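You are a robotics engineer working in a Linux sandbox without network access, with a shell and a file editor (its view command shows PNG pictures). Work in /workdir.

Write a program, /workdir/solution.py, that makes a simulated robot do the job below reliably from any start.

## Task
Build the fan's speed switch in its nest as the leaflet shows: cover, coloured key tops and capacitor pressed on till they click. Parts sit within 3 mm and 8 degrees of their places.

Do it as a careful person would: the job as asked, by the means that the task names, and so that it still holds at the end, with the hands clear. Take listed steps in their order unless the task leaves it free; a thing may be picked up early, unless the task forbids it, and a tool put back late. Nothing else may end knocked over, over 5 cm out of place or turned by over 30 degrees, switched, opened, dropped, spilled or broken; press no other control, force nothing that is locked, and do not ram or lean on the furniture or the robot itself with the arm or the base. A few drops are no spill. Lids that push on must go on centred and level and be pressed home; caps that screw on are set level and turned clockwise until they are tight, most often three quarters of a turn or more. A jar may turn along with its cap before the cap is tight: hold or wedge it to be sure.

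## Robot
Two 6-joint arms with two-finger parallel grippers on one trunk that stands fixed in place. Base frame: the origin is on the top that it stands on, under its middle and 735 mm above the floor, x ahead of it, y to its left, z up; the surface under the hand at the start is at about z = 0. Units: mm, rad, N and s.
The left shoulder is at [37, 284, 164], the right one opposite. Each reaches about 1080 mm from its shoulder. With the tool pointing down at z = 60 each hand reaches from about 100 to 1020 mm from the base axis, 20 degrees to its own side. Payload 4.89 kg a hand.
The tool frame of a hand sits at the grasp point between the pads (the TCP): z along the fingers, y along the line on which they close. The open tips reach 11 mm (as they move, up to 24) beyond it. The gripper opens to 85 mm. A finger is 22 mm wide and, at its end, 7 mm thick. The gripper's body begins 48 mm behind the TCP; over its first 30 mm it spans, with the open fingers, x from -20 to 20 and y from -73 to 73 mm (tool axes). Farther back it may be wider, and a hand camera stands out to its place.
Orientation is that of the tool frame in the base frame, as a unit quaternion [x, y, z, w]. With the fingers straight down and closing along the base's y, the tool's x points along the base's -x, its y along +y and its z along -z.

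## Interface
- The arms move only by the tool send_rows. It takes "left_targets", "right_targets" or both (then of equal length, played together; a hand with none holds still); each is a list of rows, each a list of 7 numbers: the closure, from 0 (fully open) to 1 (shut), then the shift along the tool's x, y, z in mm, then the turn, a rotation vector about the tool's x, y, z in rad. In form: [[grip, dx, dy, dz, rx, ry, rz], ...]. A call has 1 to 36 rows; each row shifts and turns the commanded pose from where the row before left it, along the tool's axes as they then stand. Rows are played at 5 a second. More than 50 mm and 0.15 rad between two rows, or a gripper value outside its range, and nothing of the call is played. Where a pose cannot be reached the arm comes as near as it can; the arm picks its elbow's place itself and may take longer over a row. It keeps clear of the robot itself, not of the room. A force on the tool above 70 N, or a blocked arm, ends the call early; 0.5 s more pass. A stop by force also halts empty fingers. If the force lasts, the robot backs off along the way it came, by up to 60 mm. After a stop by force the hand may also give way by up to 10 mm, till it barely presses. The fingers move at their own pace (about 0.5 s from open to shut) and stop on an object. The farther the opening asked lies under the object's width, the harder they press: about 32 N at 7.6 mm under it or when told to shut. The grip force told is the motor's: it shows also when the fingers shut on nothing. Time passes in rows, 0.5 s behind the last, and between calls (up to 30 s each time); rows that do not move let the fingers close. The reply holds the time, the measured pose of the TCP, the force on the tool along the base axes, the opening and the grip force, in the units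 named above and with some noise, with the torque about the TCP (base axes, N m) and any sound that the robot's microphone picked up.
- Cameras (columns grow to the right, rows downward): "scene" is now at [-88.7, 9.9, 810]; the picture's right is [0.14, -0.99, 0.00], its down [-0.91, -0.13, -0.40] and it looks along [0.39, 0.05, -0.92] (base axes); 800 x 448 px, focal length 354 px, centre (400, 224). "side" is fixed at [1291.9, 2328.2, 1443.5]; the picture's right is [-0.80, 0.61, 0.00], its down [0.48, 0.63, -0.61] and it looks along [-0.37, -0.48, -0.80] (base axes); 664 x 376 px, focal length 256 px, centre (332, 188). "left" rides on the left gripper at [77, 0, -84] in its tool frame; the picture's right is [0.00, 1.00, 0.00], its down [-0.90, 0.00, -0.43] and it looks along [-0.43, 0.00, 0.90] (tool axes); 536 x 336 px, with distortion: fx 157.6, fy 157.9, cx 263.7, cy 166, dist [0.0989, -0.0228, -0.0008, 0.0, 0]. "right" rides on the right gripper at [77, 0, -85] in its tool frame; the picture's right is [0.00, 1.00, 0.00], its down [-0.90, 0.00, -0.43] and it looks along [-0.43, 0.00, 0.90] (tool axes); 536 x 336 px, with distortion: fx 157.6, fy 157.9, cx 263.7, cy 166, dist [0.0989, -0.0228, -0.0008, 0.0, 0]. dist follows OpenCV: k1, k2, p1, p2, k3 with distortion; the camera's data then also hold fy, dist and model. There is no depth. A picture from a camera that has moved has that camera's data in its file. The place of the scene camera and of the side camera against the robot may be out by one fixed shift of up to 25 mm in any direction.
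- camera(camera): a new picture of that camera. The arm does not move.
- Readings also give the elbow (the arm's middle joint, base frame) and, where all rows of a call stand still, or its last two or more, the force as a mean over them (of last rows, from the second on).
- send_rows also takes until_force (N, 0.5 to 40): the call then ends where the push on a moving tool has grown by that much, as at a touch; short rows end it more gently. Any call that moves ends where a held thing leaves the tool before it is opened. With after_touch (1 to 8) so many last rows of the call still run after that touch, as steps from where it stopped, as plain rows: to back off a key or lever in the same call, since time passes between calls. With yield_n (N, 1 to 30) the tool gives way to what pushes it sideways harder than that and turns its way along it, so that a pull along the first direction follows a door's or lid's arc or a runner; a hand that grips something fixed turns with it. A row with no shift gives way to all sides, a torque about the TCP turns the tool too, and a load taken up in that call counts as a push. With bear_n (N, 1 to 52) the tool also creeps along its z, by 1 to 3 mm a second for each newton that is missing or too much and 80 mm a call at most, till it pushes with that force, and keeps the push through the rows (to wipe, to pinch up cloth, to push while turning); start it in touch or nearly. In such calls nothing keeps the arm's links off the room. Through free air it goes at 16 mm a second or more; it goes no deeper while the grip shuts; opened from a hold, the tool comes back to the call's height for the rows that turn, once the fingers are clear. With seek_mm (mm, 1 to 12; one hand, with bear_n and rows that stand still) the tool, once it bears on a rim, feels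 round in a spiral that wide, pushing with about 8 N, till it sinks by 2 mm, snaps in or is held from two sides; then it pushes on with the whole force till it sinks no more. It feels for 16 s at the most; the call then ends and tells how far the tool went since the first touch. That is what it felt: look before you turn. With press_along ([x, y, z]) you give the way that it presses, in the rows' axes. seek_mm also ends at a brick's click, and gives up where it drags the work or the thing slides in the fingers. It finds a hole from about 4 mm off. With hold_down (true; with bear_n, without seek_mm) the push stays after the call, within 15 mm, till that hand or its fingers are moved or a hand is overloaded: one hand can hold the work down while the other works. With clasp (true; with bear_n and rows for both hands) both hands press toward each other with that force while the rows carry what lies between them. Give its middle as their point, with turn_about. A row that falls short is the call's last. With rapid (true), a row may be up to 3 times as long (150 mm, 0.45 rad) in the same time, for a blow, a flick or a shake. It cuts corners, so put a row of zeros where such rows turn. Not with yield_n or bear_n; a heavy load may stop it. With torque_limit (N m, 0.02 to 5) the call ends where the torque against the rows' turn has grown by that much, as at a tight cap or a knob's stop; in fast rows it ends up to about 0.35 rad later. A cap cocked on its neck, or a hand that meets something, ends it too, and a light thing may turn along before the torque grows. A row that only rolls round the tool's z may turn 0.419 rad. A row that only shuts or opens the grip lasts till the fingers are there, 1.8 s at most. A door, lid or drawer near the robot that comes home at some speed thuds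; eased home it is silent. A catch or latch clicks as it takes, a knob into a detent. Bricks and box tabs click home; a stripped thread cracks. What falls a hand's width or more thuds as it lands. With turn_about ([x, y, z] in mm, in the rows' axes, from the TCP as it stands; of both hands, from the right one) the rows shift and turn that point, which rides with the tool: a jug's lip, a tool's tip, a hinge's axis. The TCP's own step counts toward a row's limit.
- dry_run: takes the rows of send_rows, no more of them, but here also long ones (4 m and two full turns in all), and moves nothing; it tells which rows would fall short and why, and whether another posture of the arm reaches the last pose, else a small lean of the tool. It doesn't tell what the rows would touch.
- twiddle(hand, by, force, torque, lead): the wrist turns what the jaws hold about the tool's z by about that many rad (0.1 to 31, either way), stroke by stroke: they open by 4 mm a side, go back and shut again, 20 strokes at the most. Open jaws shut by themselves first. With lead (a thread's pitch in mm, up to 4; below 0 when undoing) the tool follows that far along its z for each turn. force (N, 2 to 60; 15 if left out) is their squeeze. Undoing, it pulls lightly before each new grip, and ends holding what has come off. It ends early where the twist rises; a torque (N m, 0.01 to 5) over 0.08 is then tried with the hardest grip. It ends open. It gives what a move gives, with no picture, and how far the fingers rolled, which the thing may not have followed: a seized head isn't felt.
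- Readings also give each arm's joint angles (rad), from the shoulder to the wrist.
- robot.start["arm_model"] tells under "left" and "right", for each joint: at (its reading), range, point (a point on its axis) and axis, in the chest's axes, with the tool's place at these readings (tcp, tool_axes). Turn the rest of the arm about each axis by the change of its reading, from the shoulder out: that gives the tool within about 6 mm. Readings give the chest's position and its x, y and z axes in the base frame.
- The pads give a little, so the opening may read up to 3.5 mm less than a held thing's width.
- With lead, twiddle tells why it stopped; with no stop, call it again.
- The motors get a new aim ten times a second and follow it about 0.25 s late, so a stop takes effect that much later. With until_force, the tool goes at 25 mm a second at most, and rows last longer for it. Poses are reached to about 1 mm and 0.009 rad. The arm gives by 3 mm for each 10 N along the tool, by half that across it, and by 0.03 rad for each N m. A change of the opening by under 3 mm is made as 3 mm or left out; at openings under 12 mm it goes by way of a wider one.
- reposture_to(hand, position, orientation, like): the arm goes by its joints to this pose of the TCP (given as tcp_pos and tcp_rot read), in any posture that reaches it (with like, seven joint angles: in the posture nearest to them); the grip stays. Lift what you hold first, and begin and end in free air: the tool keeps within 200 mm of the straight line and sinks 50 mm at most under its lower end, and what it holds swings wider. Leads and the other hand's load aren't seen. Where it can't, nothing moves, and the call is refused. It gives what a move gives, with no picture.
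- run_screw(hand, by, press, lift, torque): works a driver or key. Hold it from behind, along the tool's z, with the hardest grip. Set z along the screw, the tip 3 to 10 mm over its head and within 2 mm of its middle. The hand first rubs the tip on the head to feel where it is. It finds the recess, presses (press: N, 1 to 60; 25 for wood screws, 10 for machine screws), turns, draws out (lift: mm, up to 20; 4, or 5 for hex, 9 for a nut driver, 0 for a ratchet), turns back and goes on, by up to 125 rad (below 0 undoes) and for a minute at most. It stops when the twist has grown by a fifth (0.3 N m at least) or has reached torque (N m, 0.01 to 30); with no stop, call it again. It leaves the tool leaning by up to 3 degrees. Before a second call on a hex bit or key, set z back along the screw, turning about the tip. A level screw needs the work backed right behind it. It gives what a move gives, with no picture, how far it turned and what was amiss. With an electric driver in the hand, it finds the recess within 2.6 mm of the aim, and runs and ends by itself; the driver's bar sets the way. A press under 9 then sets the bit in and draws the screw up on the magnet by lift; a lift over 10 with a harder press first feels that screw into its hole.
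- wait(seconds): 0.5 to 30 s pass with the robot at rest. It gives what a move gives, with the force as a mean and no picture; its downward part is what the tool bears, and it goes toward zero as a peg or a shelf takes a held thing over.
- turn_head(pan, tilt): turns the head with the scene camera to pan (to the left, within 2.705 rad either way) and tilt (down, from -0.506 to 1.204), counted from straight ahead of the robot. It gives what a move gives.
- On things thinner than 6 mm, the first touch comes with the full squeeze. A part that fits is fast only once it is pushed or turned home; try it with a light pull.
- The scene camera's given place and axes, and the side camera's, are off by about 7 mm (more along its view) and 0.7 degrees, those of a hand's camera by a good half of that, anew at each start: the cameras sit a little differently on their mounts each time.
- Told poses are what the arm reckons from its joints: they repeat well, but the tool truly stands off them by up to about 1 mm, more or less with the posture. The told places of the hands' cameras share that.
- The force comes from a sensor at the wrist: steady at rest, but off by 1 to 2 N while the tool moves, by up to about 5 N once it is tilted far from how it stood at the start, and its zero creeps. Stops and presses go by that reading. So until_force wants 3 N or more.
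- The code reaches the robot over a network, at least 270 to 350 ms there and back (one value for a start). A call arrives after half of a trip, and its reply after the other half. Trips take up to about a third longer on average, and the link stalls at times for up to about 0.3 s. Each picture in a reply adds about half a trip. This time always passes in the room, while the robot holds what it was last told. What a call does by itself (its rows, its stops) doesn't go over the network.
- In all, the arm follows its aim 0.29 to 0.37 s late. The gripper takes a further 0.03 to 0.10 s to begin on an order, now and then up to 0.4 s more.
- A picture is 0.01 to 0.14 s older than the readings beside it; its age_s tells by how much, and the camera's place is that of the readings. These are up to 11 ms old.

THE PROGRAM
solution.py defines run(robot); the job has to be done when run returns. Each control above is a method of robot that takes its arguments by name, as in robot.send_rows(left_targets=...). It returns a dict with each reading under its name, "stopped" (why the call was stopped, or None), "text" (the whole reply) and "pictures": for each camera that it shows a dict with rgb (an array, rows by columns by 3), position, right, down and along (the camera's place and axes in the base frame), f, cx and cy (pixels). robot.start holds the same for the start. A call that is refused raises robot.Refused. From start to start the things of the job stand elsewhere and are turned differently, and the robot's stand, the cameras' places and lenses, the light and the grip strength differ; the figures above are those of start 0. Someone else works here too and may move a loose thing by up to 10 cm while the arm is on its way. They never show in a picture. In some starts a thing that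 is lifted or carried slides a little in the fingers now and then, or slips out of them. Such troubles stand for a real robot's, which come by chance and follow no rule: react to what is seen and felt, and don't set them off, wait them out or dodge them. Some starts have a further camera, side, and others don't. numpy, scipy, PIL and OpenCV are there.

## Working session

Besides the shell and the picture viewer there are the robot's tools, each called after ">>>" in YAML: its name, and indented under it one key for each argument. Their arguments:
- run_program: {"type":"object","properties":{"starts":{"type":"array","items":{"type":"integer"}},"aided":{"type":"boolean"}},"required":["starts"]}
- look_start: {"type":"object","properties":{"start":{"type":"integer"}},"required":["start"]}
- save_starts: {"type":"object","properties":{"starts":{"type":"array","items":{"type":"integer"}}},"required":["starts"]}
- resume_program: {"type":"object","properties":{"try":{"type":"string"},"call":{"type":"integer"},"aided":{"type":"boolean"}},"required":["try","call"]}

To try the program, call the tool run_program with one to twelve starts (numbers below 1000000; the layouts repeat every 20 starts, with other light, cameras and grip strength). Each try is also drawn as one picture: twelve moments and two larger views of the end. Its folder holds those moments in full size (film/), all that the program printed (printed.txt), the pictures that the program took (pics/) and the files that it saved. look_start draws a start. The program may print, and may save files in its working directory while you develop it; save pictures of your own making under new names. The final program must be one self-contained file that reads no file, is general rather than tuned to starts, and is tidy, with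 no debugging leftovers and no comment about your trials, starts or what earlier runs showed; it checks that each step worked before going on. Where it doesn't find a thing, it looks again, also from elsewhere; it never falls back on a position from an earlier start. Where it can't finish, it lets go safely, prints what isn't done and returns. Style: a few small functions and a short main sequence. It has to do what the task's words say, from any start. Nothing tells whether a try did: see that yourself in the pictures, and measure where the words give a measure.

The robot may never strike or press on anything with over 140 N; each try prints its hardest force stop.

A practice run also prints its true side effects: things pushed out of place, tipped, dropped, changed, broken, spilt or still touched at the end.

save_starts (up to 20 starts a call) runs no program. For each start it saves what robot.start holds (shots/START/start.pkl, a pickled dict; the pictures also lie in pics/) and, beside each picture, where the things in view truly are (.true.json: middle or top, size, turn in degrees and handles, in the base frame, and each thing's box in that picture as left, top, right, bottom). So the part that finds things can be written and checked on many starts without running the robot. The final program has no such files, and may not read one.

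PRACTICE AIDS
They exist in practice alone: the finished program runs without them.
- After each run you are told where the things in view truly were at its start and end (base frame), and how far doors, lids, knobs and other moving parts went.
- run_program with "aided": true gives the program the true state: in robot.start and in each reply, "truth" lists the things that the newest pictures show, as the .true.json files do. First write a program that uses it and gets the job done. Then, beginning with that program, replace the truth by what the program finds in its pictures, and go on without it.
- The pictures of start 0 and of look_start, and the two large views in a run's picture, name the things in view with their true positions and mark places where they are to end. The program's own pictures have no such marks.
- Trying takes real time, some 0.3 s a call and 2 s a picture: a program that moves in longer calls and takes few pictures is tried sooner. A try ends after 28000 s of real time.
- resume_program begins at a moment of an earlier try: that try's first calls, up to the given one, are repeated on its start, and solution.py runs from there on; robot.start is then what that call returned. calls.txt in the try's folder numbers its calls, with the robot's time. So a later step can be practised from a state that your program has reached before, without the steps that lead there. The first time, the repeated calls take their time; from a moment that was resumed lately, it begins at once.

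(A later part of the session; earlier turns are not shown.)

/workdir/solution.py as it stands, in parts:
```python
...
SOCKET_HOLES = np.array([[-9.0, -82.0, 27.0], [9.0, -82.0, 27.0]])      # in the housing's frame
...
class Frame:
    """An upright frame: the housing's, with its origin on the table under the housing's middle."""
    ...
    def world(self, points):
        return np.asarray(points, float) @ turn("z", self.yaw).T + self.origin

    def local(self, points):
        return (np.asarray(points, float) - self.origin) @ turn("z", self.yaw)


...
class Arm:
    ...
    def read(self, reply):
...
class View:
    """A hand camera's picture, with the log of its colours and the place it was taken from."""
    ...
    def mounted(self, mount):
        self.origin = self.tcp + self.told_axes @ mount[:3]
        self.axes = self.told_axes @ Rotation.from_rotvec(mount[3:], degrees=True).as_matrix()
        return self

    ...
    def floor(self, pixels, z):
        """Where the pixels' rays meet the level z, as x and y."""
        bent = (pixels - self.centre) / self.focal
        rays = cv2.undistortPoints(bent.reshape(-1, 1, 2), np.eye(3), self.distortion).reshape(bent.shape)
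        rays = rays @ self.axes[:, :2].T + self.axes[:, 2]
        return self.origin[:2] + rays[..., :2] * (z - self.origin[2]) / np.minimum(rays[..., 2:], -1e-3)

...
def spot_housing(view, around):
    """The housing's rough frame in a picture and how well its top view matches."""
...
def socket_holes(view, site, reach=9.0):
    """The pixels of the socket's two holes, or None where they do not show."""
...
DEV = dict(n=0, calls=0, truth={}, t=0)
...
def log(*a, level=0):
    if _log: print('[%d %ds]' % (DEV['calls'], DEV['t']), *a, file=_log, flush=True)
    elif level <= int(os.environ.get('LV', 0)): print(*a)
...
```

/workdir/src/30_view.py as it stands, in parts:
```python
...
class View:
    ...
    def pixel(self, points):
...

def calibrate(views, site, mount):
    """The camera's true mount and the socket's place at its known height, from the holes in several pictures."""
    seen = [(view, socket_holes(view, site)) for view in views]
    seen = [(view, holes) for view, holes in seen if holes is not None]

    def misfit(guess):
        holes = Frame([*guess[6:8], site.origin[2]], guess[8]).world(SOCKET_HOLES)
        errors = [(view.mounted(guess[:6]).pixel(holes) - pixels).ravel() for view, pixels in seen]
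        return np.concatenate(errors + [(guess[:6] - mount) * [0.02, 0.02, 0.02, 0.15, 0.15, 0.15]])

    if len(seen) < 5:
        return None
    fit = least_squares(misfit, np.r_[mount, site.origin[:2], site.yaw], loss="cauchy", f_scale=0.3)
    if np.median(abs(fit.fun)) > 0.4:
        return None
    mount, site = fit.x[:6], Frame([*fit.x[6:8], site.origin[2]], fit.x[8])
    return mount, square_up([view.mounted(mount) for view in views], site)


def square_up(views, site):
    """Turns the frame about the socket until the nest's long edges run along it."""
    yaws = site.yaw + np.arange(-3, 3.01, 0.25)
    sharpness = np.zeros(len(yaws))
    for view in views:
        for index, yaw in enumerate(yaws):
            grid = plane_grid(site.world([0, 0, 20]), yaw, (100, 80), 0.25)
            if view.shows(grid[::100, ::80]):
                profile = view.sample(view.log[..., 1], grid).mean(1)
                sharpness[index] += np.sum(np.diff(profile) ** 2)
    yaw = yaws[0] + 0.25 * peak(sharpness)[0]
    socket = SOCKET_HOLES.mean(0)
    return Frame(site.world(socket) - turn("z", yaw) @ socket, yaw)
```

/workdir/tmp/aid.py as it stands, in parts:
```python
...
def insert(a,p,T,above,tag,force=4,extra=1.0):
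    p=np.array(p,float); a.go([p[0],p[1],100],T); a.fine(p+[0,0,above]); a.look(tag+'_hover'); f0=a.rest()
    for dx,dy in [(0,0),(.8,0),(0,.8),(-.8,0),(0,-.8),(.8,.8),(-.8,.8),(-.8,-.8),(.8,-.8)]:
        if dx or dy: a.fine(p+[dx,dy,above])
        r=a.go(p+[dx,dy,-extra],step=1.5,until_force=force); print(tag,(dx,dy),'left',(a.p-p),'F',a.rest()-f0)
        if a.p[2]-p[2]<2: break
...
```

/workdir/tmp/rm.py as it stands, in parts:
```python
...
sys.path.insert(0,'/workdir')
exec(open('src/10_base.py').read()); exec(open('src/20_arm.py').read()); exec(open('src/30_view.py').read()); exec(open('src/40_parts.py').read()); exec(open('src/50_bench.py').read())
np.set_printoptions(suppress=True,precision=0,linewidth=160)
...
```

```bash
cd /workdir; cat src/60_grasp.py src/70_fit.py src/99_dev.py; cat build.sh lg
```

```text
# ---------------------------------------------------------------- picking up and putting down

# A way to hold a thing; `tilt` is the change of pitch that then stands it upright.
Grasp = namedtuple("Grasp", "arm pose opening tilt")

# Ever tighter ways to get round a thing: the cost, how much wider the jaws open and the room that they need.
LEEWAYS = ((0, 14, 6), (10, 8, 2.5), (20, 5, 1.2))


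def span(thing, yaw):
    """The thing's width between jaws that close across a yaw."""
    return np.ptp(thing.outline() @ heading(yaw + 90))


def corner_at(point, yaw, pitch):
    """The pose whose pads have their lowest corner at a point."""
    pose = Pose(point, yaw, pitch)
    return pose._replace(tip=point + 11 * tool_axes(pose)[:, 0])


def fitting_grasps(thing):
    """The holds in which a part can go to its seat, each as its cost, pose and tilt."""
    kind = thing.kind
    if kind is CAPACITOR:
        yield from righting_grasps(thing)
    elif thing.upright:
        tip = np.array([*thing.centre[:2], thing.ground + kind.hold])
        for yaw in (thing.yaw + 90, thing.yaw - 90) if kind.period else range(-180, 180, 15):
            yield (yaw < thing.yaw if kind.period else abs(abs(yaw) - 90) / 10), Pose(tip, yaw, 0), 0


def righting_grasps(thing):
    """Aslant on a lying part, with its foot sticking out ahead of the pads."""
    up = thing.axes[:, 2]
    if abs(up[2]) < 0.5:
        for way in (1, -1) if thing.kind is SPRING else (1,):
            yaw = azimuth(way * up)
            foot = (np.vstack(thing.pieces()) @ heading(yaw)).min()
            tilt = min(thing.rest[1], 97)
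            for pitch in (tilt - 30, tilt - 38):
                back = foot + 4 + 22 * np.cos(np.radians(pitch)) - thing.centre @ heading(yaw)
                corner = np.array([*thing.centre[:2], thing.ground + 1.5]) + back * heading(yaw)
                yield -pitch, corner_at(corner, yaw, pitch), -tilt


def shifting_grasps(thing):
    """Any hold that will do to carry a part elsewhere."""
    middle = thing.centre[2] - thing.ground
    spots = [(1.5, 0), (1.5, -5), (1.5, 5), (middle - 4, 0), (middle - 2, -5), (middle - 4, 5)] + [(middle + 1.5, 0)] * int(middle > 10)
    for offset in range(0, 360, 15):
        yaw = thing.yaw + offset
        awkward = span(thing, yaw) + (0 if thing.upright else 20 * abs(thing.axes[:, 2] @ heading(yaw + 90)) + abs(wrap(4 * offset)) / 12)
        for pitch in (0, 15, 30, 45, 60):
            slope = np.tan(np.radians(pitch))
            for lift, along in spots:
                rise = min(middle + 3 * (lift > 1.5), lift + 8) - lift
                back = (min(rise / max(slope, 1e-3), 22 * np.cos(np.radians(pitch))) - rise * slope) / 2 + along
                corner = np.array([*thing.centre[:2], thing.ground + max(lift, 1.5)]) + back * heading(yaw)
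                yield awkward + pitch / 5 + abs(along) + lift / 3, corner_at(corner, yaw, pitch), 0


def choose(bench, arm, thing, options, leeways=LEEWAYS):
    """The cheapest of the grasps that leaves the hand room and is in the arm's reach, if any."""
    room, board = bench.room_for_hand(thing.centre, thing), [solid(bench.site.world(BOARD))]
    outward, too_far = azimuth(thing.centre - arm.base), defaultdict(list)
    grasps = [(cost + extra + abs(wrap(pose.yaw - outward)) * pose.pitch / 600, margin,
               Grasp(arm, arm.facing(pose), span(thing, pose.yaw) + spare, tilt))
              for cost, pose, tilt in options if arm.may_reach(pose) and not bench.is_barred(pose)
              for extra, spare, margin in leeways]
    for _, margin, grasp in sorted(grasps, key=lambda entry: entry[0]):
        pose, yaws = grasp.pose, too_far[grasp.pose.pitch]
        if grasp.opening > 80 or yaws.count(pose.yaw) >= 3 or len(yaws) >= (12 if pose.pitch else 3):
            continue
        hand = hand_points(pose, grasp.opening)
        if clearance(hand + (margin - 0.8) * UP, board) > margin and room(hand) > margin:
            bench.use(arm)
            if arm.can_reach(*bench.way(arm, pose), opening=grasp.opening):
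                return grasp
            yaws.append(pose.yaw)
    return None


def reach_down(bench, grasp):
    """Brings the open jaws round a part; False if they meet something."""
    over, *down = grasp.arm.ascent(grasp.pose, grasp.pose.tip[2] + 36)[::-1]
    if bench.travel(grasp.arm, over, grasp.opening) and not grasp.arm.touch(*down, stride=6, force=6):
        return True
    bench.barred.append(grasp.pose)
    return False


def let_go(arm, spare):
    """Opens the jaws a little and draws them straight up."""
    arm.jaws(arm.gap + spare)
    arm.rise(24)


def take(bench, thing, grasp, slack):
    """Grips a part and tells how it is held; None, with the jaws clear again, if it is not as wide as it should be."""
    arm = grasp.arm
    if reach_down(bench, grasp):
        arm.jaws(0)
        log("  gripped", arm.name, grasp.pose.tip, "yaw %.0f pitch %.0f" % grasp.pose[1:], "gap", arm.gap, "open %.0f" % grasp.opening, "F", arm.force)  #DEV
        if arm.holding and abs(arm.gap - thing.kind.width) < slack:
            bench.things.remove(thing)
            return grasp._replace(pose=grasp.pose._replace(tip=arm.tip))
    log("  not taken", arm.tip - grasp.pose.tip, arm.gap)  #DEV
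    arm.jaws(max(grasp.opening, arm.gap + 5))
    arm.rise(32)
    return None


def centre_across(bench, thing, grasp):
    """Squeezes a round part a quarter turn from the grasp, which settles where it stands along the pads."""
    arm, room = grasp.arm, bench.room_for_hand(thing.centre, thing)
    for yaw in sorted((grasp.pose.yaw - 90, grasp.pose.yaw + 90), key=lambda yaw: abs(yaw - arm.pose.yaw)):
        cross = grasp._replace(pose=grasp.pose._replace(yaw=yaw))
        if room(hand_points(cross.pose, cross.opening)) > 2.5 and arm.can_reach(*bench.way(arm, cross.pose), opening=cross.opening):
            if reach_down(bench, cross):
                arm.jaws(0)
                across = heading(yaw + 90)
                thing.centre += across * ((arm.tip - thing.centre) @ across)
                arm.jaws(cross.opening)
            return


def carry(bench, arm, pose, hang):
    """Brings the held part to a pose; False, after a look for it, if it has dropped out."""
    for _ in range(3):
        if arm.move(*bench.way(arm, pose, hang)) and arm.holding:
            return True
        arm.jaws(0)
        if not arm.holding:
            log("  DROPPED at", arm.tip)  #DEV
            bench.inspect(arm.tip * [1, 1, 0])
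            return False
    raise Failed(f"the {arm.name} arm is blocked")


def placings(bench, thing, grasp):
    """The poses at which the held part can be put down on the board, each with the part as it would then rest."""
    arm, pitch = grasp.arm, grasp.pose.pitch + grasp.tilt
    held = (thing.outline() - grasp.pose.tip) @ tool_axes(grasp.pose)
    middle = (thing.centre - grasp.pose.tip) @ tool_axes(grasp.pose)
    spots = bench.free_spots(np.linalg.norm(held - middle, axis=1).max() + 45)
    for spot in islice((spot for spot in spots if bench.arm_for(spot) is arm), 0, 60, 2):
        room = bench.room_for_hand(spot)
        for yaw in azimuth(spot - arm.base) + np.array([0, 30, -30, 60, -60, 90, -90, 120, -120, 150, -150]):
            axes = tool_axes(Pose(spot, yaw, pitch))
            pose = Pose(spot - (axes @ middle) * [1, 1, 0] - (held @ axes[2]).min() * UP, yaw, pitch)
            if arm.may_reach(pose) and room(hand_points(pose, grasp.opening)) > 5:
                rest = STANDING[0] if grasp.tilt else thing.rest
                yield pose, Thing(thing.kind, rest, thing.yaw + yaw - grasp.pose.yaw, spot, spot[2])


def set_aside(bench, thing, grasp):
    """Puts the held part down on the board, stood up if the grasp allows, and if it can where it is easy to take."""
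    arm = grasp.arm
    for choosy in (True, False):
        for pose, placed in placings(bench, thing, grasp):
            onward = fitting_grasps(placed) if placed.upright else [
                option for option in righting_grasps(placed) if abs(option[1].yaw) < 80]
            hang = pose.tip[2] - placed.ground
            if (not choosy or choose(bench, arm, placed, onward, LEEWAYS[:1])) and arm.can_reach(*bench.way(arm, pose, hang)):
                if not carry(bench, arm, at_height(pose, pose.tip[2] + 12), hang):
                    return
                arm.touch(at_height(pose, pose.tip[2] - 2), stride=1.5)
                log("  set aside", choosy, pose.tip, "yaw %.0f pitch %.0f" % pose[1:], "at", arm.tip - pose.tip, "gap", arm.gap)  #DEV
                let_go(arm, 10)
                bench.things.append(placed)
                return
    raise Failed(f"there is no room to put the {thing.kind.name} down")


def make_handy(bench, awkward):
    """Stands a part up, or moves it to where it can be stood up or taken, or else clears away a neighbour."""
    def distance(thing):
        return np.linalg.norm(thing.centre - awkward.centre)

    for thing in sorted((thing for thing in bench.things if distance(thing) < 75), key=distance):
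        arm = bench.arm_for(thing.centre)
        righting = [] if thing.kind is CAPACITOR else righting_grasps(thing)
        grasp = choose(bench, arm, thing, righting) or choose(bench, arm, thing, shifting_grasps(thing))
        if grasp:
            grasp = take(bench, thing, grasp, np.inf)
            return grasp and set_aside(bench, thing, grasp)


# ---------------------------------------------------------------- fitting the parts

# Where a part's middle ends in the housing's frame; how far above that it first meets an edge, and below what
# height it has passed them all; how far along x and y to search at the first edge and at lower ones; the push
# that it may need to click; and whether the way in is tight.
Seat = namedtuple("Seat", "kind centre rise clear reaches push tight", defaults=[((2.8, 2.8), (1.9, 1.9)), 0, False])
PEGS = (36, 12, -12, -36)
STEPS = ([Seat(strip, (x, 0, 24), 29, 7, ((1, 5.5), (1.9, 1))) for strip, x in ((CONTACT, -14.3), (LATCH, 14.3))]
         + [Seat(SPRING, (0, y, 29), 13, 9) for y in PEGS]
         + [Seat(PLUNGER, (0, y, 48), 10, 7) for y in PEGS]
         + [Seat(COVER, (0, 0, 35.25), 24, 8.5, ((2.8, 1), (1, 3.7)), 40)]
         + [Seat(key, (0, y, 64.5), 7, 3.5, push=16) for key, y in zip(KEYS, PEGS)]
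         + [Seat(CAPACITOR, (0, -82, 40), 8, 3.5, ((1, 3.7), (1, 1)), 40, True)])


def hops(reach, lever):
    """Sideways offsets to try, the likeliest first: a long part that is caught by one end has to go the other way."""
    grid = [np.array([x, y, 0]) * 0.9 for x in range(-3, 4) for y in range(-6, 7) if x or y]
    sizes = [np.linalg.norm(hop[:2] / reach) for hop in grid]
    ranks = [size + (abs(lever) > 35 and hop[1] * lever > 0) for hop, size in zip(grid, sizes)]
    return [grid[index] for index in np.argsort(ranks) if sizes[index] <= 1]


def blocked(arm, edge, depth, idle):
    """Hops over to a place at an edge's height and tries to go deeper; where along y it is caught, or None if it is not."""
    arm.move(at_height(arm.pose, edge.tip[2] + 2.7), at_height(edge, edge.tip[2] + 2.7))
    arm.play(at_height(edge, edge.tip[2] - depth), stride=4.5, dwell=2)
    push, twist = arm.force[2] - idle[0][2], arm.torque[0] - idle[1][0]
    log("    probe", arm.tip, "F", arm.force - idle[0], "T", (arm.torque - idle[1]) * 100, level=1)  #DEV
    return None if arm.clicked or push < 1.5 or arm.tip[2] < edge.tip[2] - 1.5 else 1000 * twist / push


def feel_in(arm, seat, goal):
    """Lowers the held part to its goal, hopping round each edge that it meets; False if it finds no way."""
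    idle, aim, depth = (arm.force, arm.torque), goal, 6 if seat.tight else 1.3
    for edges_passed in range(6):
        arm.touch(at_height(aim, goal.tip[2] - 1))
        log("    down", aim.tip[:2] - goal.tip[:2], "left", arm.tip - goal.tip, "F", arm.force - idle[0], level=1)  #DEV
        height = arm.tip[2] - goal.tip[2]
        if height < seat.clear or seat.tight and edges_passed or arm.clicked or not arm.holding:
            return arm.holding
        aim = edge = at_height(aim, arm.tip[2])
        lever = blocked(arm, edge, depth, idle)
        if lever is not None:
            places = (edge._replace(tip=edge.tip + hop) for hop in hops(seat.reaches[int(height < seat.rise - 3)], lever))
            aim = next((place for place in places if blocked(arm, place, depth, idle) is None), None)
            if aim is None:
                return False
    return False


def press(arm, idle, push):
    """Pushes down, a little more at a time, till something clicks or the push is reached."""
    for _ in range(int(push / 3) + 5):
        if arm.clicked or arm.force[2] - idle > push:
            break
        arm.play(at_height(arm.pose, arm.pose.tip[2] - 1.5))
        log("    press", arm.tip, arm.force - [0, 0, idle], arm.clicked, level=1)  #DEV
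    arm.play(at_height(arm.pose, arm.tip[2] - 0.5))


def put_in(bench, seat, thing, grasp):
    """Carries the held part to its seat and fits it there; False if it is still in the hand or lost."""
    arm, kind, site = grasp.arm, seat.kind, grasp.arm.site
    quarter = np.sign(wrap(grasp.pose.yaw - thing.yaw)) if kind is COVER else 1 if grasp.tilt else np.sign(arm.pose.yaw + 1e-6)
    goal = Pose(site.world(seat.centre), site.yaw + 90 * quarter, grasp.pose.pitch + grasp.tilt)
    inside = (thing.centre - grasp.pose.tip) @ tool_axes(grasp.pose) * [1, 0, 1]
    hang = -((thing.outline() - grasp.pose.tip) @ tool_axes(grasp.pose) @ tool_axes(goal)[2]).min()
    goal = goal._replace(tip=goal.tip - tool_axes(goal) @ inside)
    if not carry(bench, arm, at_height(goal, goal.tip[2] + seat.rise + 12), hang):
        return False
    in_hand(arm, kind, inside)  #DEV
    arm.move(at_height(goal, goal.tip[2] + seat.rise + 3), stride=4, until_force=4)
    arm.clicked, idle = False, arm.force[2]
    if not feel_in(arm, seat, goal):
        return False
    if seat.push:
        press(arm, idle, seat.push / 2 + 2)
    log("  seated", arm.tip - goal.tip, "click", arm.clicked)  #DEV
    let_go(arm, 6)
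    return not seat.push or arm.clicked or press_home(bench, arm, seat)


def press_home(bench, arm, seat):
    """Presses a part that sits loosely in its seat with the fingertips; whether it is then home."""
    top = np.vstack(seat.kind.pieces)[:, 2].max()
    pose = Pose(arm.site.world(seat.centre) + (top + 10) * UP, arm.site.yaw + 90, 0)
    arm.rise(20)
    bench.travel(arm, pose, 22 if seat.kind is COVER else 0)
    idle = arm.force[2]
    arm.touch(at_height(pose, pose.tip[2] - 12))
    press(arm, idle, seat.push)
    log("  pressed", arm.tip - pose.tip + 10 * UP, arm.clicked)  #DEV
    proud = arm.tip[2] - pose.tip[2] + 10
    arm.rise(20)
    if not arm.clicked and 1 < proud < seat.rise:
        raise Failed(f"the {seat.kind.name} sticks short of its seat")
    return arm.clicked or abs(proud) <= 1


def install(bench, seat):
    """Fetches a part for a seat, by way of a free place if it lies awkwardly, and fits it."""
    kind = seat.kind
    for _ in range(10):
        thing = bench.locate(kind)
        log(kind.name, thing.rest, thing.centre, round(thing.yaw, 1), "l %.2f" % thing.likeness, truth(thing))  #DEV
        grasp = choose(bench, bench.active, thing, fitting_grasps(thing))
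        if not grasp:
            make_handy(bench, thing)
            continue
        if not kind.period:
            centre_across(bench, thing, grasp)
        grasp = take(bench, thing, grasp, 2.5)
        if grasp and put_in(bench, seat, thing, grasp):
            bench.built += [piece + seat.centre for piece in kind.pieces]
            bench.wanted.remove(kind)
            return
        if grasp and grasp.arm.holding:
            set_aside(bench, thing, grasp._replace(tilt=0))
    raise Failed(f"the {kind.name} could not be brought into its seat")


def run(robot):
    bench = Bench(robot)
    left = list(STEPS)
    try:
        for arm in bench.arms:
            arm.move(at_height(arm.pose, max(arm.pose.tip[2], 310)))
            bench.park(arm)
        for arm in bench.arms[::-1]:
            bench.site = find_housing(bench, arm)
        bench.survey()
        log("survey", [(t.kind.name[:6], t.rest[1], *t.centre[:2].round().astype(int).tolist()) for t in bench.things])  #DEV
        while left:
            install(bench, left[0])
            left.pop(0)
    except (Failed, robot.Refused) as trouble:
        print(f"Stopped: {trouble}. Not fitted:", ", ".join(seat.kind.name for seat in left))
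    finale(bench)  #DEV
    for arm in bench.arms:
        if arm.holding:
            arm.touch(at_height(arm.pose, 0), stride=4)
            let_go(arm, 10)
        bench.park(arm)


import pickle, time, os
np.set_printoptions(suppress=True, precision=1, linewidth=200)
DEV = dict(n=0, calls=0, truth={}, t=0)
_log = open('log.txt', 'w') if not os.path.exists('src') else None
def log(*a, level=0):
    if _log: print('[%d %ds]' % (DEV['calls'], DEV['t']), *a, file=_log, flush=True)
    elif level <= int(os.environ.get('LV', 0)): print(*a)
def keep(arm, view):
    DEV['n'] += 1
    pickle.dump((arm.name, view.picture, view.tcp, view.tip, arm.mount, arm.site and (arm.site.origin, arm.site.yaw), arm.pose and tuple(arm.pose), DEV['truth']), open('v%03d.pkl' % DEV['n'], 'wb'))
    log('    view', DEV['n'], level=2)
def note(arm, reply):
    extra = [l for l in reply['text'].split('\n') if l and not l.startswith(('t:', 'left_', 'right_', 'chest', 'head', 'heard: snap')) and 'joints allow' not in l and 'as much as was asked' not in l and 'hardest press' not in l]
    if extra: log('    >>', [e[:170] for e in extra], 'gap', arm.gap, 'tip', arm.tip)
def truth(thing):
    T = [t for t in (DEV['truth'] or []) if thing.kind.name in t['name']]
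    if not T: return ''
    t = min(T, key=lambda t: np.linalg.norm(thing.centre - t['centre']))
    return 'ERR %s tilt %s' % (thing.centre - t['centre'], t['tilt'])
def in_hand(arm, kind, inside):
    arm.look()
    T = [t for t in (DEV['truth'] or []) if kind.name in t['name']]
    if T:
        t = min(T, key=lambda t: np.linalg.norm(arm.tip - t['centre']))
        log('  in hand v%d' % DEV['n'], 'off', np.array(t['centre']) - arm.tip - arm.axes @ inside, 'yaw', t['yaw'], 'tilt', t['tilt'], 'gap', arm.gap)
def finale(bench):
    arm = bench.active
    if bench.site and not arm.holding:
        bench.view_from(arm, Pose(bench.site.world([-45, -20, 90]), 0, -15))
    log('  END', *['%s %s%s' % (t['name'].split()[-2][:3] + t['name'].split()[-1][:3], bench.site.local(t['centre']).round().astype(int), ' tilt %d' % t['tilt'] if t['tilt'] else '') for t in DEV['truth'] or [] if not any(k in t['name'] for k in ('board', 'leaflet', 'housing'))])
class Spy:
    def __init__(s, robot): s.r = robot; s.start = robot.start; s.Refused = robot.Refused
    def __getattr__(s, k):
        def f(**kw):
            DEV['calls'] += 1
            if DEV['calls'] == DEV.get('cap', 900): raise Failed('cap')
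            r = getattr(s.r, k)(**kw)
            DEV['t'] = r.get('t', DEV['t'])
            if k == 'camera': DEV['truth'] = r.get('truth')
            return r
        return f
_run = run
def run(robot):
    t = time.time()
    _run(Spy(robot)); print('real %.0f s' % (time.time() - t))
#!/bin/sh
# ./build.sh [final]
cd /workdir
if [ "$1" = final ]; then cat src/[1-8]*.py | grep -v '#DEV$' > solution.py; else cat src/[1-9]*.py > solution.py; fi
python3 -c "import solution" && wc -l solution.py
#!/bin/sh
# ./lg runs/xxx : the log, with probes collapsed
grep -v "seed\|  view" $1/log.txt | cut -c1-${W:-170} | awk -v K=${K:-2} '/probe|press /{n++; if(n<=K) print; last=$0; next} {if(n>K) print "   ...(" n ") " last; n=0; print}'
```

```bash
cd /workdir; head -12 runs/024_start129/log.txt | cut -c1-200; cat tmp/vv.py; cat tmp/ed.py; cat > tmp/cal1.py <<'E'
import sys, pickle, numpy as np
sys.path.insert(0,'/workdir')
import solution as S
from solution import *
def load(run, n):
    arm, pic, tcp, tip, mount, site, pose, truth = pickle.load(open(f'runs/{run}/v{n:03d}.pkl','rb'))
    return arm, View(pic,tcp,tip).mounted(mount), mount, truth
run=sys.argv[1]
first=int(sys.argv[2])
L=[load(run,n) for n in range(first,first+11)]
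views=[l[1] for l in L]; mount=L[0][2]
print([l[0] for l in L], mount)
sc, site = spot_housing(views[0], np.array([340,0]))
print(sc, site.origin, site.yaw)
for v in views:
    h=socket_holes(v,site)
    print(None if h is None else (site.local(np.c_[v.floor(h,27.),[27,27]])[:,:2].round(1).tolist()), v.origin.round())
print([ (t['name'],t['centre']) for t in L[0][3] if 'hous' in t['name'] or 'board' in t['name']])
E
python3 tmp/cal1.py 024_start129 1
```

```text
[7 10s]     view 1
[12 19s]     view 2
[15 22s]     view 3
[18 25s]     view 4
[21 28s]     view 5
[24 33s]     view 6
[27 35s]     view 7
[30 41s]     view 8
[33 44s]     view 9
[36 47s]     view 10
[39 49s]     view 11
[39 49s] right site [354.9 -54.4  -0.4] -0.16 mount [-0.3  0.4 -1.3 -0.  -0.1  0.5]
import sys,pickle,cv2,numpy as np
# vv.py out cols scale crop|- run:n run:n ...
out,cols,sc,crop=sys.argv[1],int(sys.argv[2]),float(sys.argv[3]),sys.argv[4]
ims=[]
for a in sys.argv[5:]:
    r,n=a.split(':'); v=pickle.load(open('/workdir/runs/%s/v%03d.pkl'%(r,int(n)),'rb'))
    im=v[1]['rgb'][...,::-1].copy()
    if crop!='-':
        x0,y0,x1,y1=map(int,crop.split(',')); im=im[y0:y1,x0:x1]
    im=cv2.resize(im,None,fx=sc,fy=sc,interpolation=cv2.INTER_CUBIC if sc>1 else cv2.INTER_AREA)
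    cv2.putText(im,a[-12:],(3,14),0,0.5,(0,255,255),1); ims.append(im)
while len(ims)%cols: ims.append(ims[0]*0)
cv2.imwrite(out,np.vstack([np.hstack(ims[i:i+cols]) for i in range(0,len(ims),cols)]))
def sub(p,a,b):
    p='/workdir/src/'+p; s=open(p).read(); assert s.count(a)==1,(p,a,s.count(a)); open(p,'w').write(s.replace(a,b))
['right', 'right', 'right', 'right', 'right', 'right', 'right', 'right', 'right', 'right', 'right'] [  -0.6  -33.1 -109.5    0.     0.     0. ]
0.9139383 [352. -54.   0.] 0
[[-6.0, -81.1], [11.8, -80.9]] [300.  -1. 300.]
[[-6.4, -82.6], [11.5, -82.4]] [ 315. -138.  299.]
[[-4.6, -81.8], [13.2, -81.6]] [325. -66. 193.]
[[-5.4, -82.3], [12.5, -82.2]] [ 358. -187.  186.]
[[-7.6, -82.2], [9.5, -82.2]] [ 236. -136.  121.]
[[-5.7, -74.1], [12.2, -74.0]] [ 382. -128.  178.]
[[-5.4, -73.0], [12.5, -72.9]] [352. -54. 168.]
[[-1.1, -84.4], [16.8, -84.2]] [ 333. -156.  239.]
[[-7.1, -84.8], [10.9, -80.5]] [ 353. -213.  159.]
None [ 353. -131.  170.]
None [353. -93. 239.]
[]
```

```bash
cd /workdir; python3 - <<'E'
import sys; sys.path.insert(0,'tmp')
from ed import sub
s=open('src/30_view.py').read()
a=s.index('def calibrate('); b=s.index('def square_up(')
new='''def calibrate(views, site, mount):
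    """The camera's true mount and the socket's place at its known height, from the holes in several pictures."""
    def frame(guess):
        return Frame([*guess[6:8], site.origin[2]], guess[8])

    def misfit(guess):
        holes = frame(guess).world(SOCKET_HOLES)
        errors = [(view.mounted(guess[:6]).pixel(holes) - pixels).ravel() for view, pixels in seen]
        return np.concatenate(errors + [(guess[:6] - mount) * [0.02, 0.02, 0.02, 0.15, 0.15, 0.15]])

    best = np.r_[mount, site.origin[:2], site.yaw]
    for tolerance in (4, 1.5, 0.3):
        seen = [(view, socket_holes(view.mounted(best[:6]), frame(best))) for view in views]
        seen = [(view, holes) for view, holes in seen if holes is not None]
        best = least_squares(misfit, best, loss="cauchy", f_scale=tolerance).x
    agreeing = np.sum(abs(misfit(best)[:-6]).reshape(-1, 4).max(1) < 1)
    log("  agreeing", agreeing, abs(misfit(best)[:-6]).reshape(-1, 4).max(1), level=1)  #DEV
    if agreeing < 0.7 * len(views):
        return None
    return best[:6], square_up([view.mounted(best[:6]) for view in views], frame(best))


'''
open('src/30_view.py','w').write(s[:a]+new+s[b:])
E
./build.sh
cat > tmp/cal2.py <<'E'
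import sys, pickle, re, glob, numpy as np, time
sys.path.insert(0,'/workdir')
import solution as S
from solution import *
from multiprocessing import Pool
def load(run, n):
    arm, pic, tcp, tip, mount, site, pose, truth = pickle.load(open(f'{run}/v{n:03d}.pkl','rb'))
    return arm, View(pic,tcp,tip).mounted(mount), mount, site
def one(run):
    out=[]
    txt=open(run+'/log.txt').read()
    old=re.findall(r'(\w+) site \[(.*?)\] (\S+) mount \[(.*?)\]',txt)
    groups={}
    for n in range(1,30):
        try: l=load(run,n)
        except FileNotFoundError: break
        if l[3] is None: groups.setdefault(l[0],[]).append(l)
    res=[]
    for (name,o,yaw,m) in old:
        L=groups[name][-11:]
        views=[l[1] for l in L]; mount=L[0][2]
        sc, site = spot_housing(views[0], np.array([340,0]))
        o=np.array(o.split(),float); site.origin[2]=o[2]
        info=[]; S.log=lambda *a,**k: info.append(a)
        t=time.time(); r=calibrate(views,site,mount); t=time.time()-t
        if r is None: out.append('%s FAIL %s'%(name,info[-1][1:])); continue
        res.append(r[1].origin)
        out.append('%s d%s n%d max%.1f m%s'%(name[0],(r[1].origin-o)[:2],info[-1][1],np.sort(info[-1][2])[info[-1][1]-1],(r[0]-mount)[:3]))
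    return run[-12:]+' '+' | '.join(out)+(' LR %s'%(res[0]-res[1]) if len(res)==2 else '')
with Pool(4) as p:
    for l in p.imap(one,sorted(glob.glob('runs/02[124]_*'))): print(l)
E
nproc; time python3 tmp/cal2.py
```

```text
1117 solution.py
2
021_start100 r d[-0. -0.] n11 max0.6 m[-4.6  3.2 -5.6] | l d[ 0. -0.] n11 max0.5 m[ 1.3 -2.  -0.2] LR [-1.3  0.6 -0.6]
021_start101 r d[-0.  0.] n11 max0.5 m[-0.4  2.7 -2.2] | l d[-0.  0.] n11 max0.6 m[-1.9 -1.4 -0.4] LR [-0.1  0.   0.3]
021_start102 r d[-0.  0.] n11 max0.4 m[-2.1 -5.8  4.3] | l d[-0.  0.] n10 max0.3 m[4.  1.7 1.7] LR [ 0.3  0.5 -0.6]
021_start103 r d[-0. -0.] n11 max0.6 m[0.1 0.6 4.2] | l d[-0. -0.] n11 max0.5 m[-1.8 -1.  -9.9] LR [ 0.   0.4 -0.1]
021_start104 r d[-0. -0.] n11 max0.7 m[ 2.4 -0.7  6.5] | l d[-0. -0.] n11 max0.4 m[2.8 0.5 0.6] LR [ 0.   1.6 -0.4]
021_start106 r d[0. 0.] n11 max0.6 m[1.6 0.9 3.4] | l d[0.3 0.1] n11 max0.7 m[-0.6 -1.9  8.9] LR [-0.4 -0.3  0.2]
021_start107 r d[0. 0.] n10 max0.4 m[ 1.3 -1.2 -0.3] | l d[-0.  0.] n11 max0.4 m[-4.1  2.2  0.7] LR [-0.9 -0.3 -0.6]
021_start109 r d[-0. -0.] n11 max0.5 m[ 1.1  2.8 -1.1] | l d[0. 0.] n11 max0.4 m[ 0.3 -2.7  3. ] LR [-1.3 -0.6 -1.3]
021_start110 r d[-0.  0.] n11 max0.2 m[-1.6 -4.6 -1.9] | l d[-0. -0.] n10 max0.4 m[ 2.8 -3.2  5.4] LR [ 1.1 -0.4  0.2]
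021_start112 r d[-0.  0.] n11 max0.5 m[-1.3  2.4  5.4] | l d[0. 0.] n11 max0.4 m[ 1.3  1.9 -2.2] LR [0.5 0.2 0.1]
021_start114 r d[-0. -0.] n11 max0.5 m[-2.8  1.5  0.3] | l d[-0.  0.] n11 max0.7 m[0.3 1.  8.5] LR [-0.8 -0.3 -0.4]
021_start115 r d[ 0. -0.] n11 max0.6 m[ 2.7 -0.1 -7.4] | l d[-0.1 -0. ] n11 max0.7 m[ 0.3  1.  -0.2] LR [-0.4 -0.2  0.3]
022_start105 r d[ 0. -0.] n11 max0.5 m[2.6 2.3 4.7] | l d[-0. -0.] n11 max0.6 m[ 2.6  4.1 -1. ] LR [-0.6  0.2  0. ]
022_start108 r d[ 0. -0.] n11 max0.5 m[ 4.  -0.4 -1.7] | l d[-0. -0.] n11 max0.7 m[-0.2  4.6  8.8] LR [0.1 0.2 0.4]
022_start111 r d[-0.  0.] n11 max0.3 m[ 0.7 -4.6  0.8] | l d[-0.  0.] n11 max0.5 m[-4.8  3.7  2.8] LR [-0.7 -0.8 -0.2]
022_start113 r d[ 0. -0.] n11 max0.5 m[-2.3  0.4 -6. ] | l d[-0.  0.] n11 max0.3 m[-0.7  1.  -6.6] LR [ 0.4 -0.2  0.1]
022_start117 r d[-0.  0.] n11 max0.3 m[ 7.9 -0.3  1.9] | l d[0. 0.] n11 max0.4 m[-1.8 -1.5 -6. ] LR [-0.3  0.5 -0.5]
022_start122 r d[ 0.1 -0. ] n11 max0.4 m[ 0.8 -1.1  6.8] | l d[0. 0.] n11 max0.7 m[-2.9  1.5  4.3] LR [-0.4 -0.1  0.1]
022_start123 r d[ 0. -0.] n11 max0.5 m[-0.3 -1.4 -3. ] | l d[0. 0.] n11 max0.3 m[-0.4  1.8 -2.9] LR [0.8 0.6 0.5]
022_start124 r d[-0. -0.] n11 max0.3 m[-0.1  2.1 -4. ] | l d[-0.  0.] n11 max0.7 m[0.5 1.5 0.7] LR [-0.2  0.2 -0.1]
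022_start126 r d[-0.  0.] n11 max0.7 m[ 0.4 -3.4  4.8] | l d[0. 0.] n11 max0.3 m[ 1.8  1.8 -5.7] LR [-0.8 -0.1  0. ]
022_start130 r d[ 0. -0.] n11 max0.7 m[-2.1  2.1  3.4] | l d[-0. -0.] n11 max0.6 m[ 1.   0.9 -2.6] LR [-0.5 -0.  -0.5]
022_start134 r d[-0. -0.] n11 max0.8 m[3.8 1.5 9.3] | l d[0. 0.] n11 max0.2 m[ -4.   -1.8 -11.4] LR [-0.2 -0.1  0.2]
022_start135 r d[-0.  0.] n10 max0.8 m[-0.8 -2.4 -4. ] | l d[-0.  0.] n11 max0.4 m[ 5.2 -3.3  2.7] LR [ 0.2 -1.4  0.1]
024_start118 r d[-0. -0.] n11 max0.6 m[ 4.  -1.2 -1. ] | l d[0. 0.] n11 max0.7 m[-0.2 -0.8  1.1] LR [-0.1 -0.6 -0.6]
024_start119 r d[ 0. -0.] n11 max0.6 m[ 1.1 -2.2  1.6] | l d[-0.1  0. ] n10 max0.7 m[-3.9 -0.6  8.9] LR [-0.1 -0.2 -0.1]
024_start120 r d[-0. -0.] n11 max0.3 m[-0.1  6.4  0.4] | l d[0. 0.] n11 max0.3 m[-1.2 -2.1  0.4] LR [ 0.   0.2 -0.6]
024_start127 r d[-0.  0.] n11 max0.6 m[ 0.9 -0.7 -0.3] | l d[-0.  0.] n11 max0.7 m[ 2.9 -3.2  4.7] LR [-0.3 -0.5 -0.1]
024_start128 r d[ 0. -0.] n11 max0.7 m[ 3.  -1.3  5.7] | l d[-0. -0.] n11 max0.5 m[ 5.5 -3.8 -3.9] LR [-0.3  0.6  0.3]
024_start129 r d[5.2 4.7] n11 max0.5 m[5.1 2.2 0.2] | l d[0. 0.] n11 max0.6 m[-3.8 -1.2 -2.4] LR [0.6 0.3 0.3]
024_start142 r d[0. 0.] n11 max0.8 m[-0.5  1.1  3.4] | l d[ 0. -0.] n11 max0.6 m[1.2 1.6 8. ] LR [-0.9 -0.2 -0.4]
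024_start143 r d[-0.  0.] n11 max0.3 m[ 1.1 -5.6  4.5] | l d[-0. -0.] n11 max0.7 m[0.5 2.1 5.8] LR [ 0.5 -0.3  0.5]
024_start144 r d[-0.  0.] n11 max0.4 m[ 1.4  0.3 -4.7] | l d[-0.  0.] n11 max0.5 m[-1.9 -5.3 -3.2] LR [-0.6  0.6 -0.5]
024_start146 r d[0. 0.] n11 max0.7 m[ 1.9 -5.1  8.7] | l d[-0.1  0. ] n11 max0.6 m[-1.5 -1.9  2.1] LR [0.1 0.3 0.2]
024_start155 r d[0. 0.] n11 max0.3 m[-0.7 -0.7  1.9] | l d[-0.  0.] n11 max0.6 m[-3.9 -2.  -1.2] LR [-0.6  0.3 -0.5]
024_start162 r d[-0.  0.] n11 max0.5 m[ 1.2 -1.6  6.9] | l d[-0.  0.] n11 max0.8 m[1.3 2.  0.7] LR [-0.3  0.2  0.1]
real	2m32.449s
user	4m24.087s
sys	0m36.948s
```

```bash
cd /workdir; ./lg runs/024_start127 | grep -v "no reach" | head -30; grep -n "view" runs/024_start127/log.txt | sed -n 33,42p; grep -h "DROPPED" -B4 -A3 runs/02[124]_*/log.txt | grep -v "seed\|  view" | cut -c1-200
```

```text
[39 50s] right site [359.5 -50.6  -0.6] 0.06 mount [ 0.9 -0.7 -0.3 -0.1 -0.1  0.2]
[75 100s] left site [359.8 -50.1  -0.5] 0.15 mount [ 2.9 -3.2  4.7 -0.6 -0.3 -0.3]
[106 136s] survey [('cover', 0, 464, -371), ('yellow', 0, 345, -300), ('red ke', 0, 414, -268), ('green ', 0, 485, -279), ('contac', 0, 374, 139), ('spring', 0, 189, 249)
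[113 174s] contact strip ('x', 0) [374.3 139.9  18.5] 0.1 l 1.11 ERR [-0.7 -0.1 -0.5] tilt 0
[117 186s]   gripped left [374.3 139.9  18.5] yaw 90 pitch 0 gap 2.1 open 16 F [-0.2  0.1  0.3]
[118 188s]     >> ['stopped in row 5 (left hand): the held thing left the tool; the commanded pose is now the measured one'] gap 0.0 tip [359.1  39.9  68.3]
[119 189s]   DROPPED at [359.2  39.9  68.2]
[193 344s] contact strip ('y', 90) [390.3 141.2  12.5] -0.3 l 0.82 ERR [ 0.3  7.2 -0.5] tilt 90
[197 354s]   gripped left [391.6 402.2  13. ] yaw -90 pitch 0 gap 0.0 open 28 F [-0.5 -0.2  0.2]
[197 354s]   not taken [ 0.8  0.4 -0.3] 0.0
[206 365s] contact strip ('y', 90) [389.8 141.8  12.5] -0.5 l 0.82 ERR [-0.2  7.8 -0.5] tilt 90
[210 374s]   gripped left [391.9 402.8  13. ] yaw -90 pitch 0 gap 0.0 open 28 F [ 0.1 -0.1  0.2]
[210 374s]   not taken [0.7 0.8 0. ] 0.0
[219 384s] contact strip ('y', 90) [390.3 134.3  12.5] -0.4 l 0.90 ERR [ 0.3  0.3 -0.5] tilt 90
[223 395s]   gripped left [390.3 134.3  13. ] yaw 90 pitch 0 gap 0.0 open 28 F [-0.4 -0.3  1. ]
[223 395s]   not taken [ 0.1 -0.4  0.6] 0.0
[232 406s] contact strip ('y', 90) [390.1 140.7  12.5] -0.3 l 0.83 ERR [ 0.1  6.7 -0.5] tilt 90
[236 416s]   gripped left [391.5 401.7  13. ] yaw -90 pitch 0 gap 0.0 open 28 F [-0.2 -0.5  0.7]
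[236 416s]   not taken [ 0.5 -0.3 -0.4] 0.0
[245 425s] contact strip ('y', 90) [390.3 141.3  12.5] -0.2 l 0.82 ERR [ 0.3  7.3 -0.5] tilt 90
[249 434s]   gripped left [391.3 402.3  13. ] yaw -90 pitch 0 gap 0.0 open 28 F [-0.5 -0.5  0.2]
[249 434s]   not taken [-0.4 -0.1 -0.4] 0.0
[258 444s] contact strip ('y', 90) [390.1 134.3  12.5] -0.3 l 0.90 ERR [ 0.1  0.3 -0.5] tilt 90
[262 455s]   gripped left [390.1 134.3  13. ] yaw 90 pitch 0 gap 0.0 open 28 F [-1.1 -0.1  2.7]
[262 455s]   not taken [0.3 0.2 0.5] 0.0
[271 467s] contact strip ('y', 90) [390.  141.1  12.5] 0.1 l 0.83 ERR [-0.   7.1 -0.5] tilt 90
[275 476s]   gripped left [389.5 402.1  13. ] yaw -90 pitch 0 gap 0.0 open 28 F [-0.4 -0.3  0.5]
[275 476s]   not taken [-0.5  0.  -0.4] 0.0
[284 486s] contact strip ('y', 90) [390.1 134.   12.5] -0.1 l 0.90 ERR [ 0.1  0.  -0.5] tilt 90
[288 497s]   gripped left [390.1 134.   13. ] yaw 90 pitch 0 gap 0.0 open 28 F [-0.7 -0.2  0.6]
58:[110 171s]     view 33
59:[113 174s]     view 34
71:[122 194s]     view 35
72:[125 196s]     view 36
97:[128 220s]     view 37
98:[131 223s]     view 38
99:[134 225s]     view 39
100:[137 228s]     view 40
101:[140 231s]     view 41
102:[144 236s]     view 42
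[115 174s] contact strip ('x', 0) [375.3 240.1  18.8] -0.0 l 1.11 ERR [ 0.3  0.1 -0.2] tilt 0
[119 185s]   gripped left [375.3 240.1  18.8] yaw 90 pitch 0 gap 1.9 open 16 F [-0.3  0.4  0.1]
[120 187s]     >> ['stopped in row 4 (left hand): the held thing left the tool; the commanded pose is now the measured one'] gap 0.0 tip [367.3 187.9  68.9]
[121 188s]   DROPPED at [367.5 187.8  69.3]
--
[449 719s] cover ('x', 0) [ 341.1 -296.5   24.8] 167.8 l 0.98 ERR [ 0.1 -0.5 -0.2] tilt 0
[454 735s]   gripped right [ 341.1 -296.5   24. ] yaw -102 pitch 0 gap 50.2 open 64 F [-0.5 -0.2  1.2]
[455 737s]     >> ['stopped in row 5 (right hand): the held thing left the tool; the commanded pose is now the measured one'] gap 0.0 tip [ 337.6 -264.5   89.6]
[456 738s]   DROPPED at [ 337.6 -264.5   89.5]
--
[113 174s] contact strip ('x', 0) [374.3 139.9  18.5] 0.1 l 1.11 ERR [-0.7 -0.1 -0.5] tilt 0
[117 186s]   gripped left [374.3 139.9  18.5] yaw 90 pitch 0 gap 2.1 open 16 F [-0.2  0.1  0.3]
[118 188s]     >> ['stopped in row 5 (left hand): the held thing left the tool; the commanded pose is now the measured one'] gap 0.0 tip [359.1  39.9  68.3]
[119 189s]   DROPPED at [359.2  39.9  68.2]
```

```bash
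cd /workdir; grep -n "view\|contact strip" runs/024_start127/log.txt | grep -v seed | awk 'NR>34' | sed -n 1,40p | cut -c1-100 | tr '\n' ';'; echo; grep "seed" runs/024_start127/log.txt | grep contac | cut -c1-190 | head -12
```

```text
67:[113 174s] contact strip ('x', 0) [374.3 139.9  18.5] 0.1 l 1.11 ERR [-0.7 -0.1 -0.5] tilt 0;71:[122 194s]     view 35;72:[125 196s]     view 36;97:[128 220s]     view 37;98:[131 223s]     view 38;99:[134 225s]     view 39;100:[137 228s]     view 40;101:[140 231s]     view 41;102:[144 236s]     view 42;103:[147 239s]     view 43;104:[150 242s]     view 44;105:[153 244s]     view 45;106:[156 247s]     view 46;148:[159 280s]     view 47;149:[162 283s]     view 48;150:[165 286s]     view 49;151:[168 289s]     view 50;152:[171 291s]     view 51;153:[175 297s]     view 52;154:[178 300s]     view 53;155:[181 303s]     view 54;156:[184 305s]     view 55;157:[187 308s]     view 56;181:[190 341s]     view 57;182:[193 344s]     view 58;186:[193 344s] contact strip ('y', 90) [390.3 141.2  12.5] -0.3 l 0.82 ERR [ 0.3  7.2 -0.5] tilt 90;189:[203 362s]     view 59;190:[206 365s]     view 60;194:[206 365s] contact strip ('y', 90) [389.8 141.8  12.5] -0.5 l 0.82 ERR [-0.2  7.8 -0.5] tilt 90;197:[216 381s]     view 61;198:[219 384s]     view 62;202:[219 384s] contact strip ('y', 90) [390.3 134.3  12.5] -0.4 l 0.90 ERR [ 0.3  0.3 -0.5] tilt 90;205:[229 404s]     view 63;206:[232 406s]     view 64;210:[232 406s] contact strip ('y', 90) [390.1 140.7  12.5] -0.3 l 0.83 ERR [ 0.1  6.7 -0.5] tilt 90;213:[242 423s]     view 65;214:[245 425s]     view 66;218:[245 425s] contact strip ('y', 90) [390.3 141.3  12.5] -0.2 l 0.82 ERR [ 0.3  7.3 -0.5] tilt 90;221:[255 442s]     view 67;222:[258 444s]     view 68;
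[106 136s]     seed [375.4  99.8] n 4 [('contac', 0, 0.96), ('contac', 90, 0.62)] [374.3 139.4  18.4] 0 d 0.95 L -0.39
[113 174s]     seed [374.3 143.8] n 2 [('contac', 0, 1.11), ('contac', 90, 0.68)] [374.3 139.9  18.5] 0 d 1.11 L -0.50
[125 196s]     seed [390.5 111.1] n 2 [('contac', 90, 0.6), ('contac', 0, 0.38)] [389.9 133.7  12.5] -1 d 0.57 L 0.10
[125 196s]     seed [421.5  91.2] n 2 [('contac', 90, 0.58), ('contac', 0, -0.07)] [389.8 126.8  12.5] -1 d 0.54 L 0.10
[125 196s]     seed [383.6 136.9] n 1 [('contac', 0, 0.65), ('contac', 90, 0.52)] [387.7 174.1  18.5] 173 d 0.64 L 0.19
[125 196s]     seed [390.4 111. ] n 2 [('contac', 90, 0.6), ('contac', 0, 0.39)] [389.9 133.8  12.5] -1 d 0.58 L 0.10
[125 196s]     seed [366.   92.1] n 2 [('contac', 90, 0.58), ('contac', 0, 0.38)] [389.8 129.2  12.5] 179 d 0.55 L 0.10
[125 196s]     seed [378.   91.1] n 2 [('contac', 90, 0.58), ('contac', 0, 0.39)] [390.  128.2  12.5] -1 d 0.55 L 0.10
[125 196s]     seed [390.2 110.3] n 2 [('contac', 90, 0.6), ('contac', 0, 0.39)] [390.  133.6  12.5] -1 d 0.58 L 0.10
[125 196s]     seed [388.3  80.9] n 2 [('contac', 90, 0.56), ('contac', 0, 0.37)] [389.6 118.1  12.5] -1 d 0.51 L 0.09
[125 196s]     seed [391.5  95.6] n 2 [('contac', 90, 0.59), ('contac', 0, 0.39)] [389.8 129.7  12.5] -1 d 0.55 L 0.09
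[125 196s]     seed [383.3 135. ] n 1 [('contac', 0, 0.64), ('contac', 90, 0.51)] [387.5 172.2  18.5] 172 d 0.62 L 0.18
```

```bash
cd /workdir; python3 tmp/vv.py tmp/a.png 2 1.3 - 024_start127:35 024_start127:36 024_start127:57 024_start127:58 024_start127:61 024_start127:62
```

```text
(no output)
```

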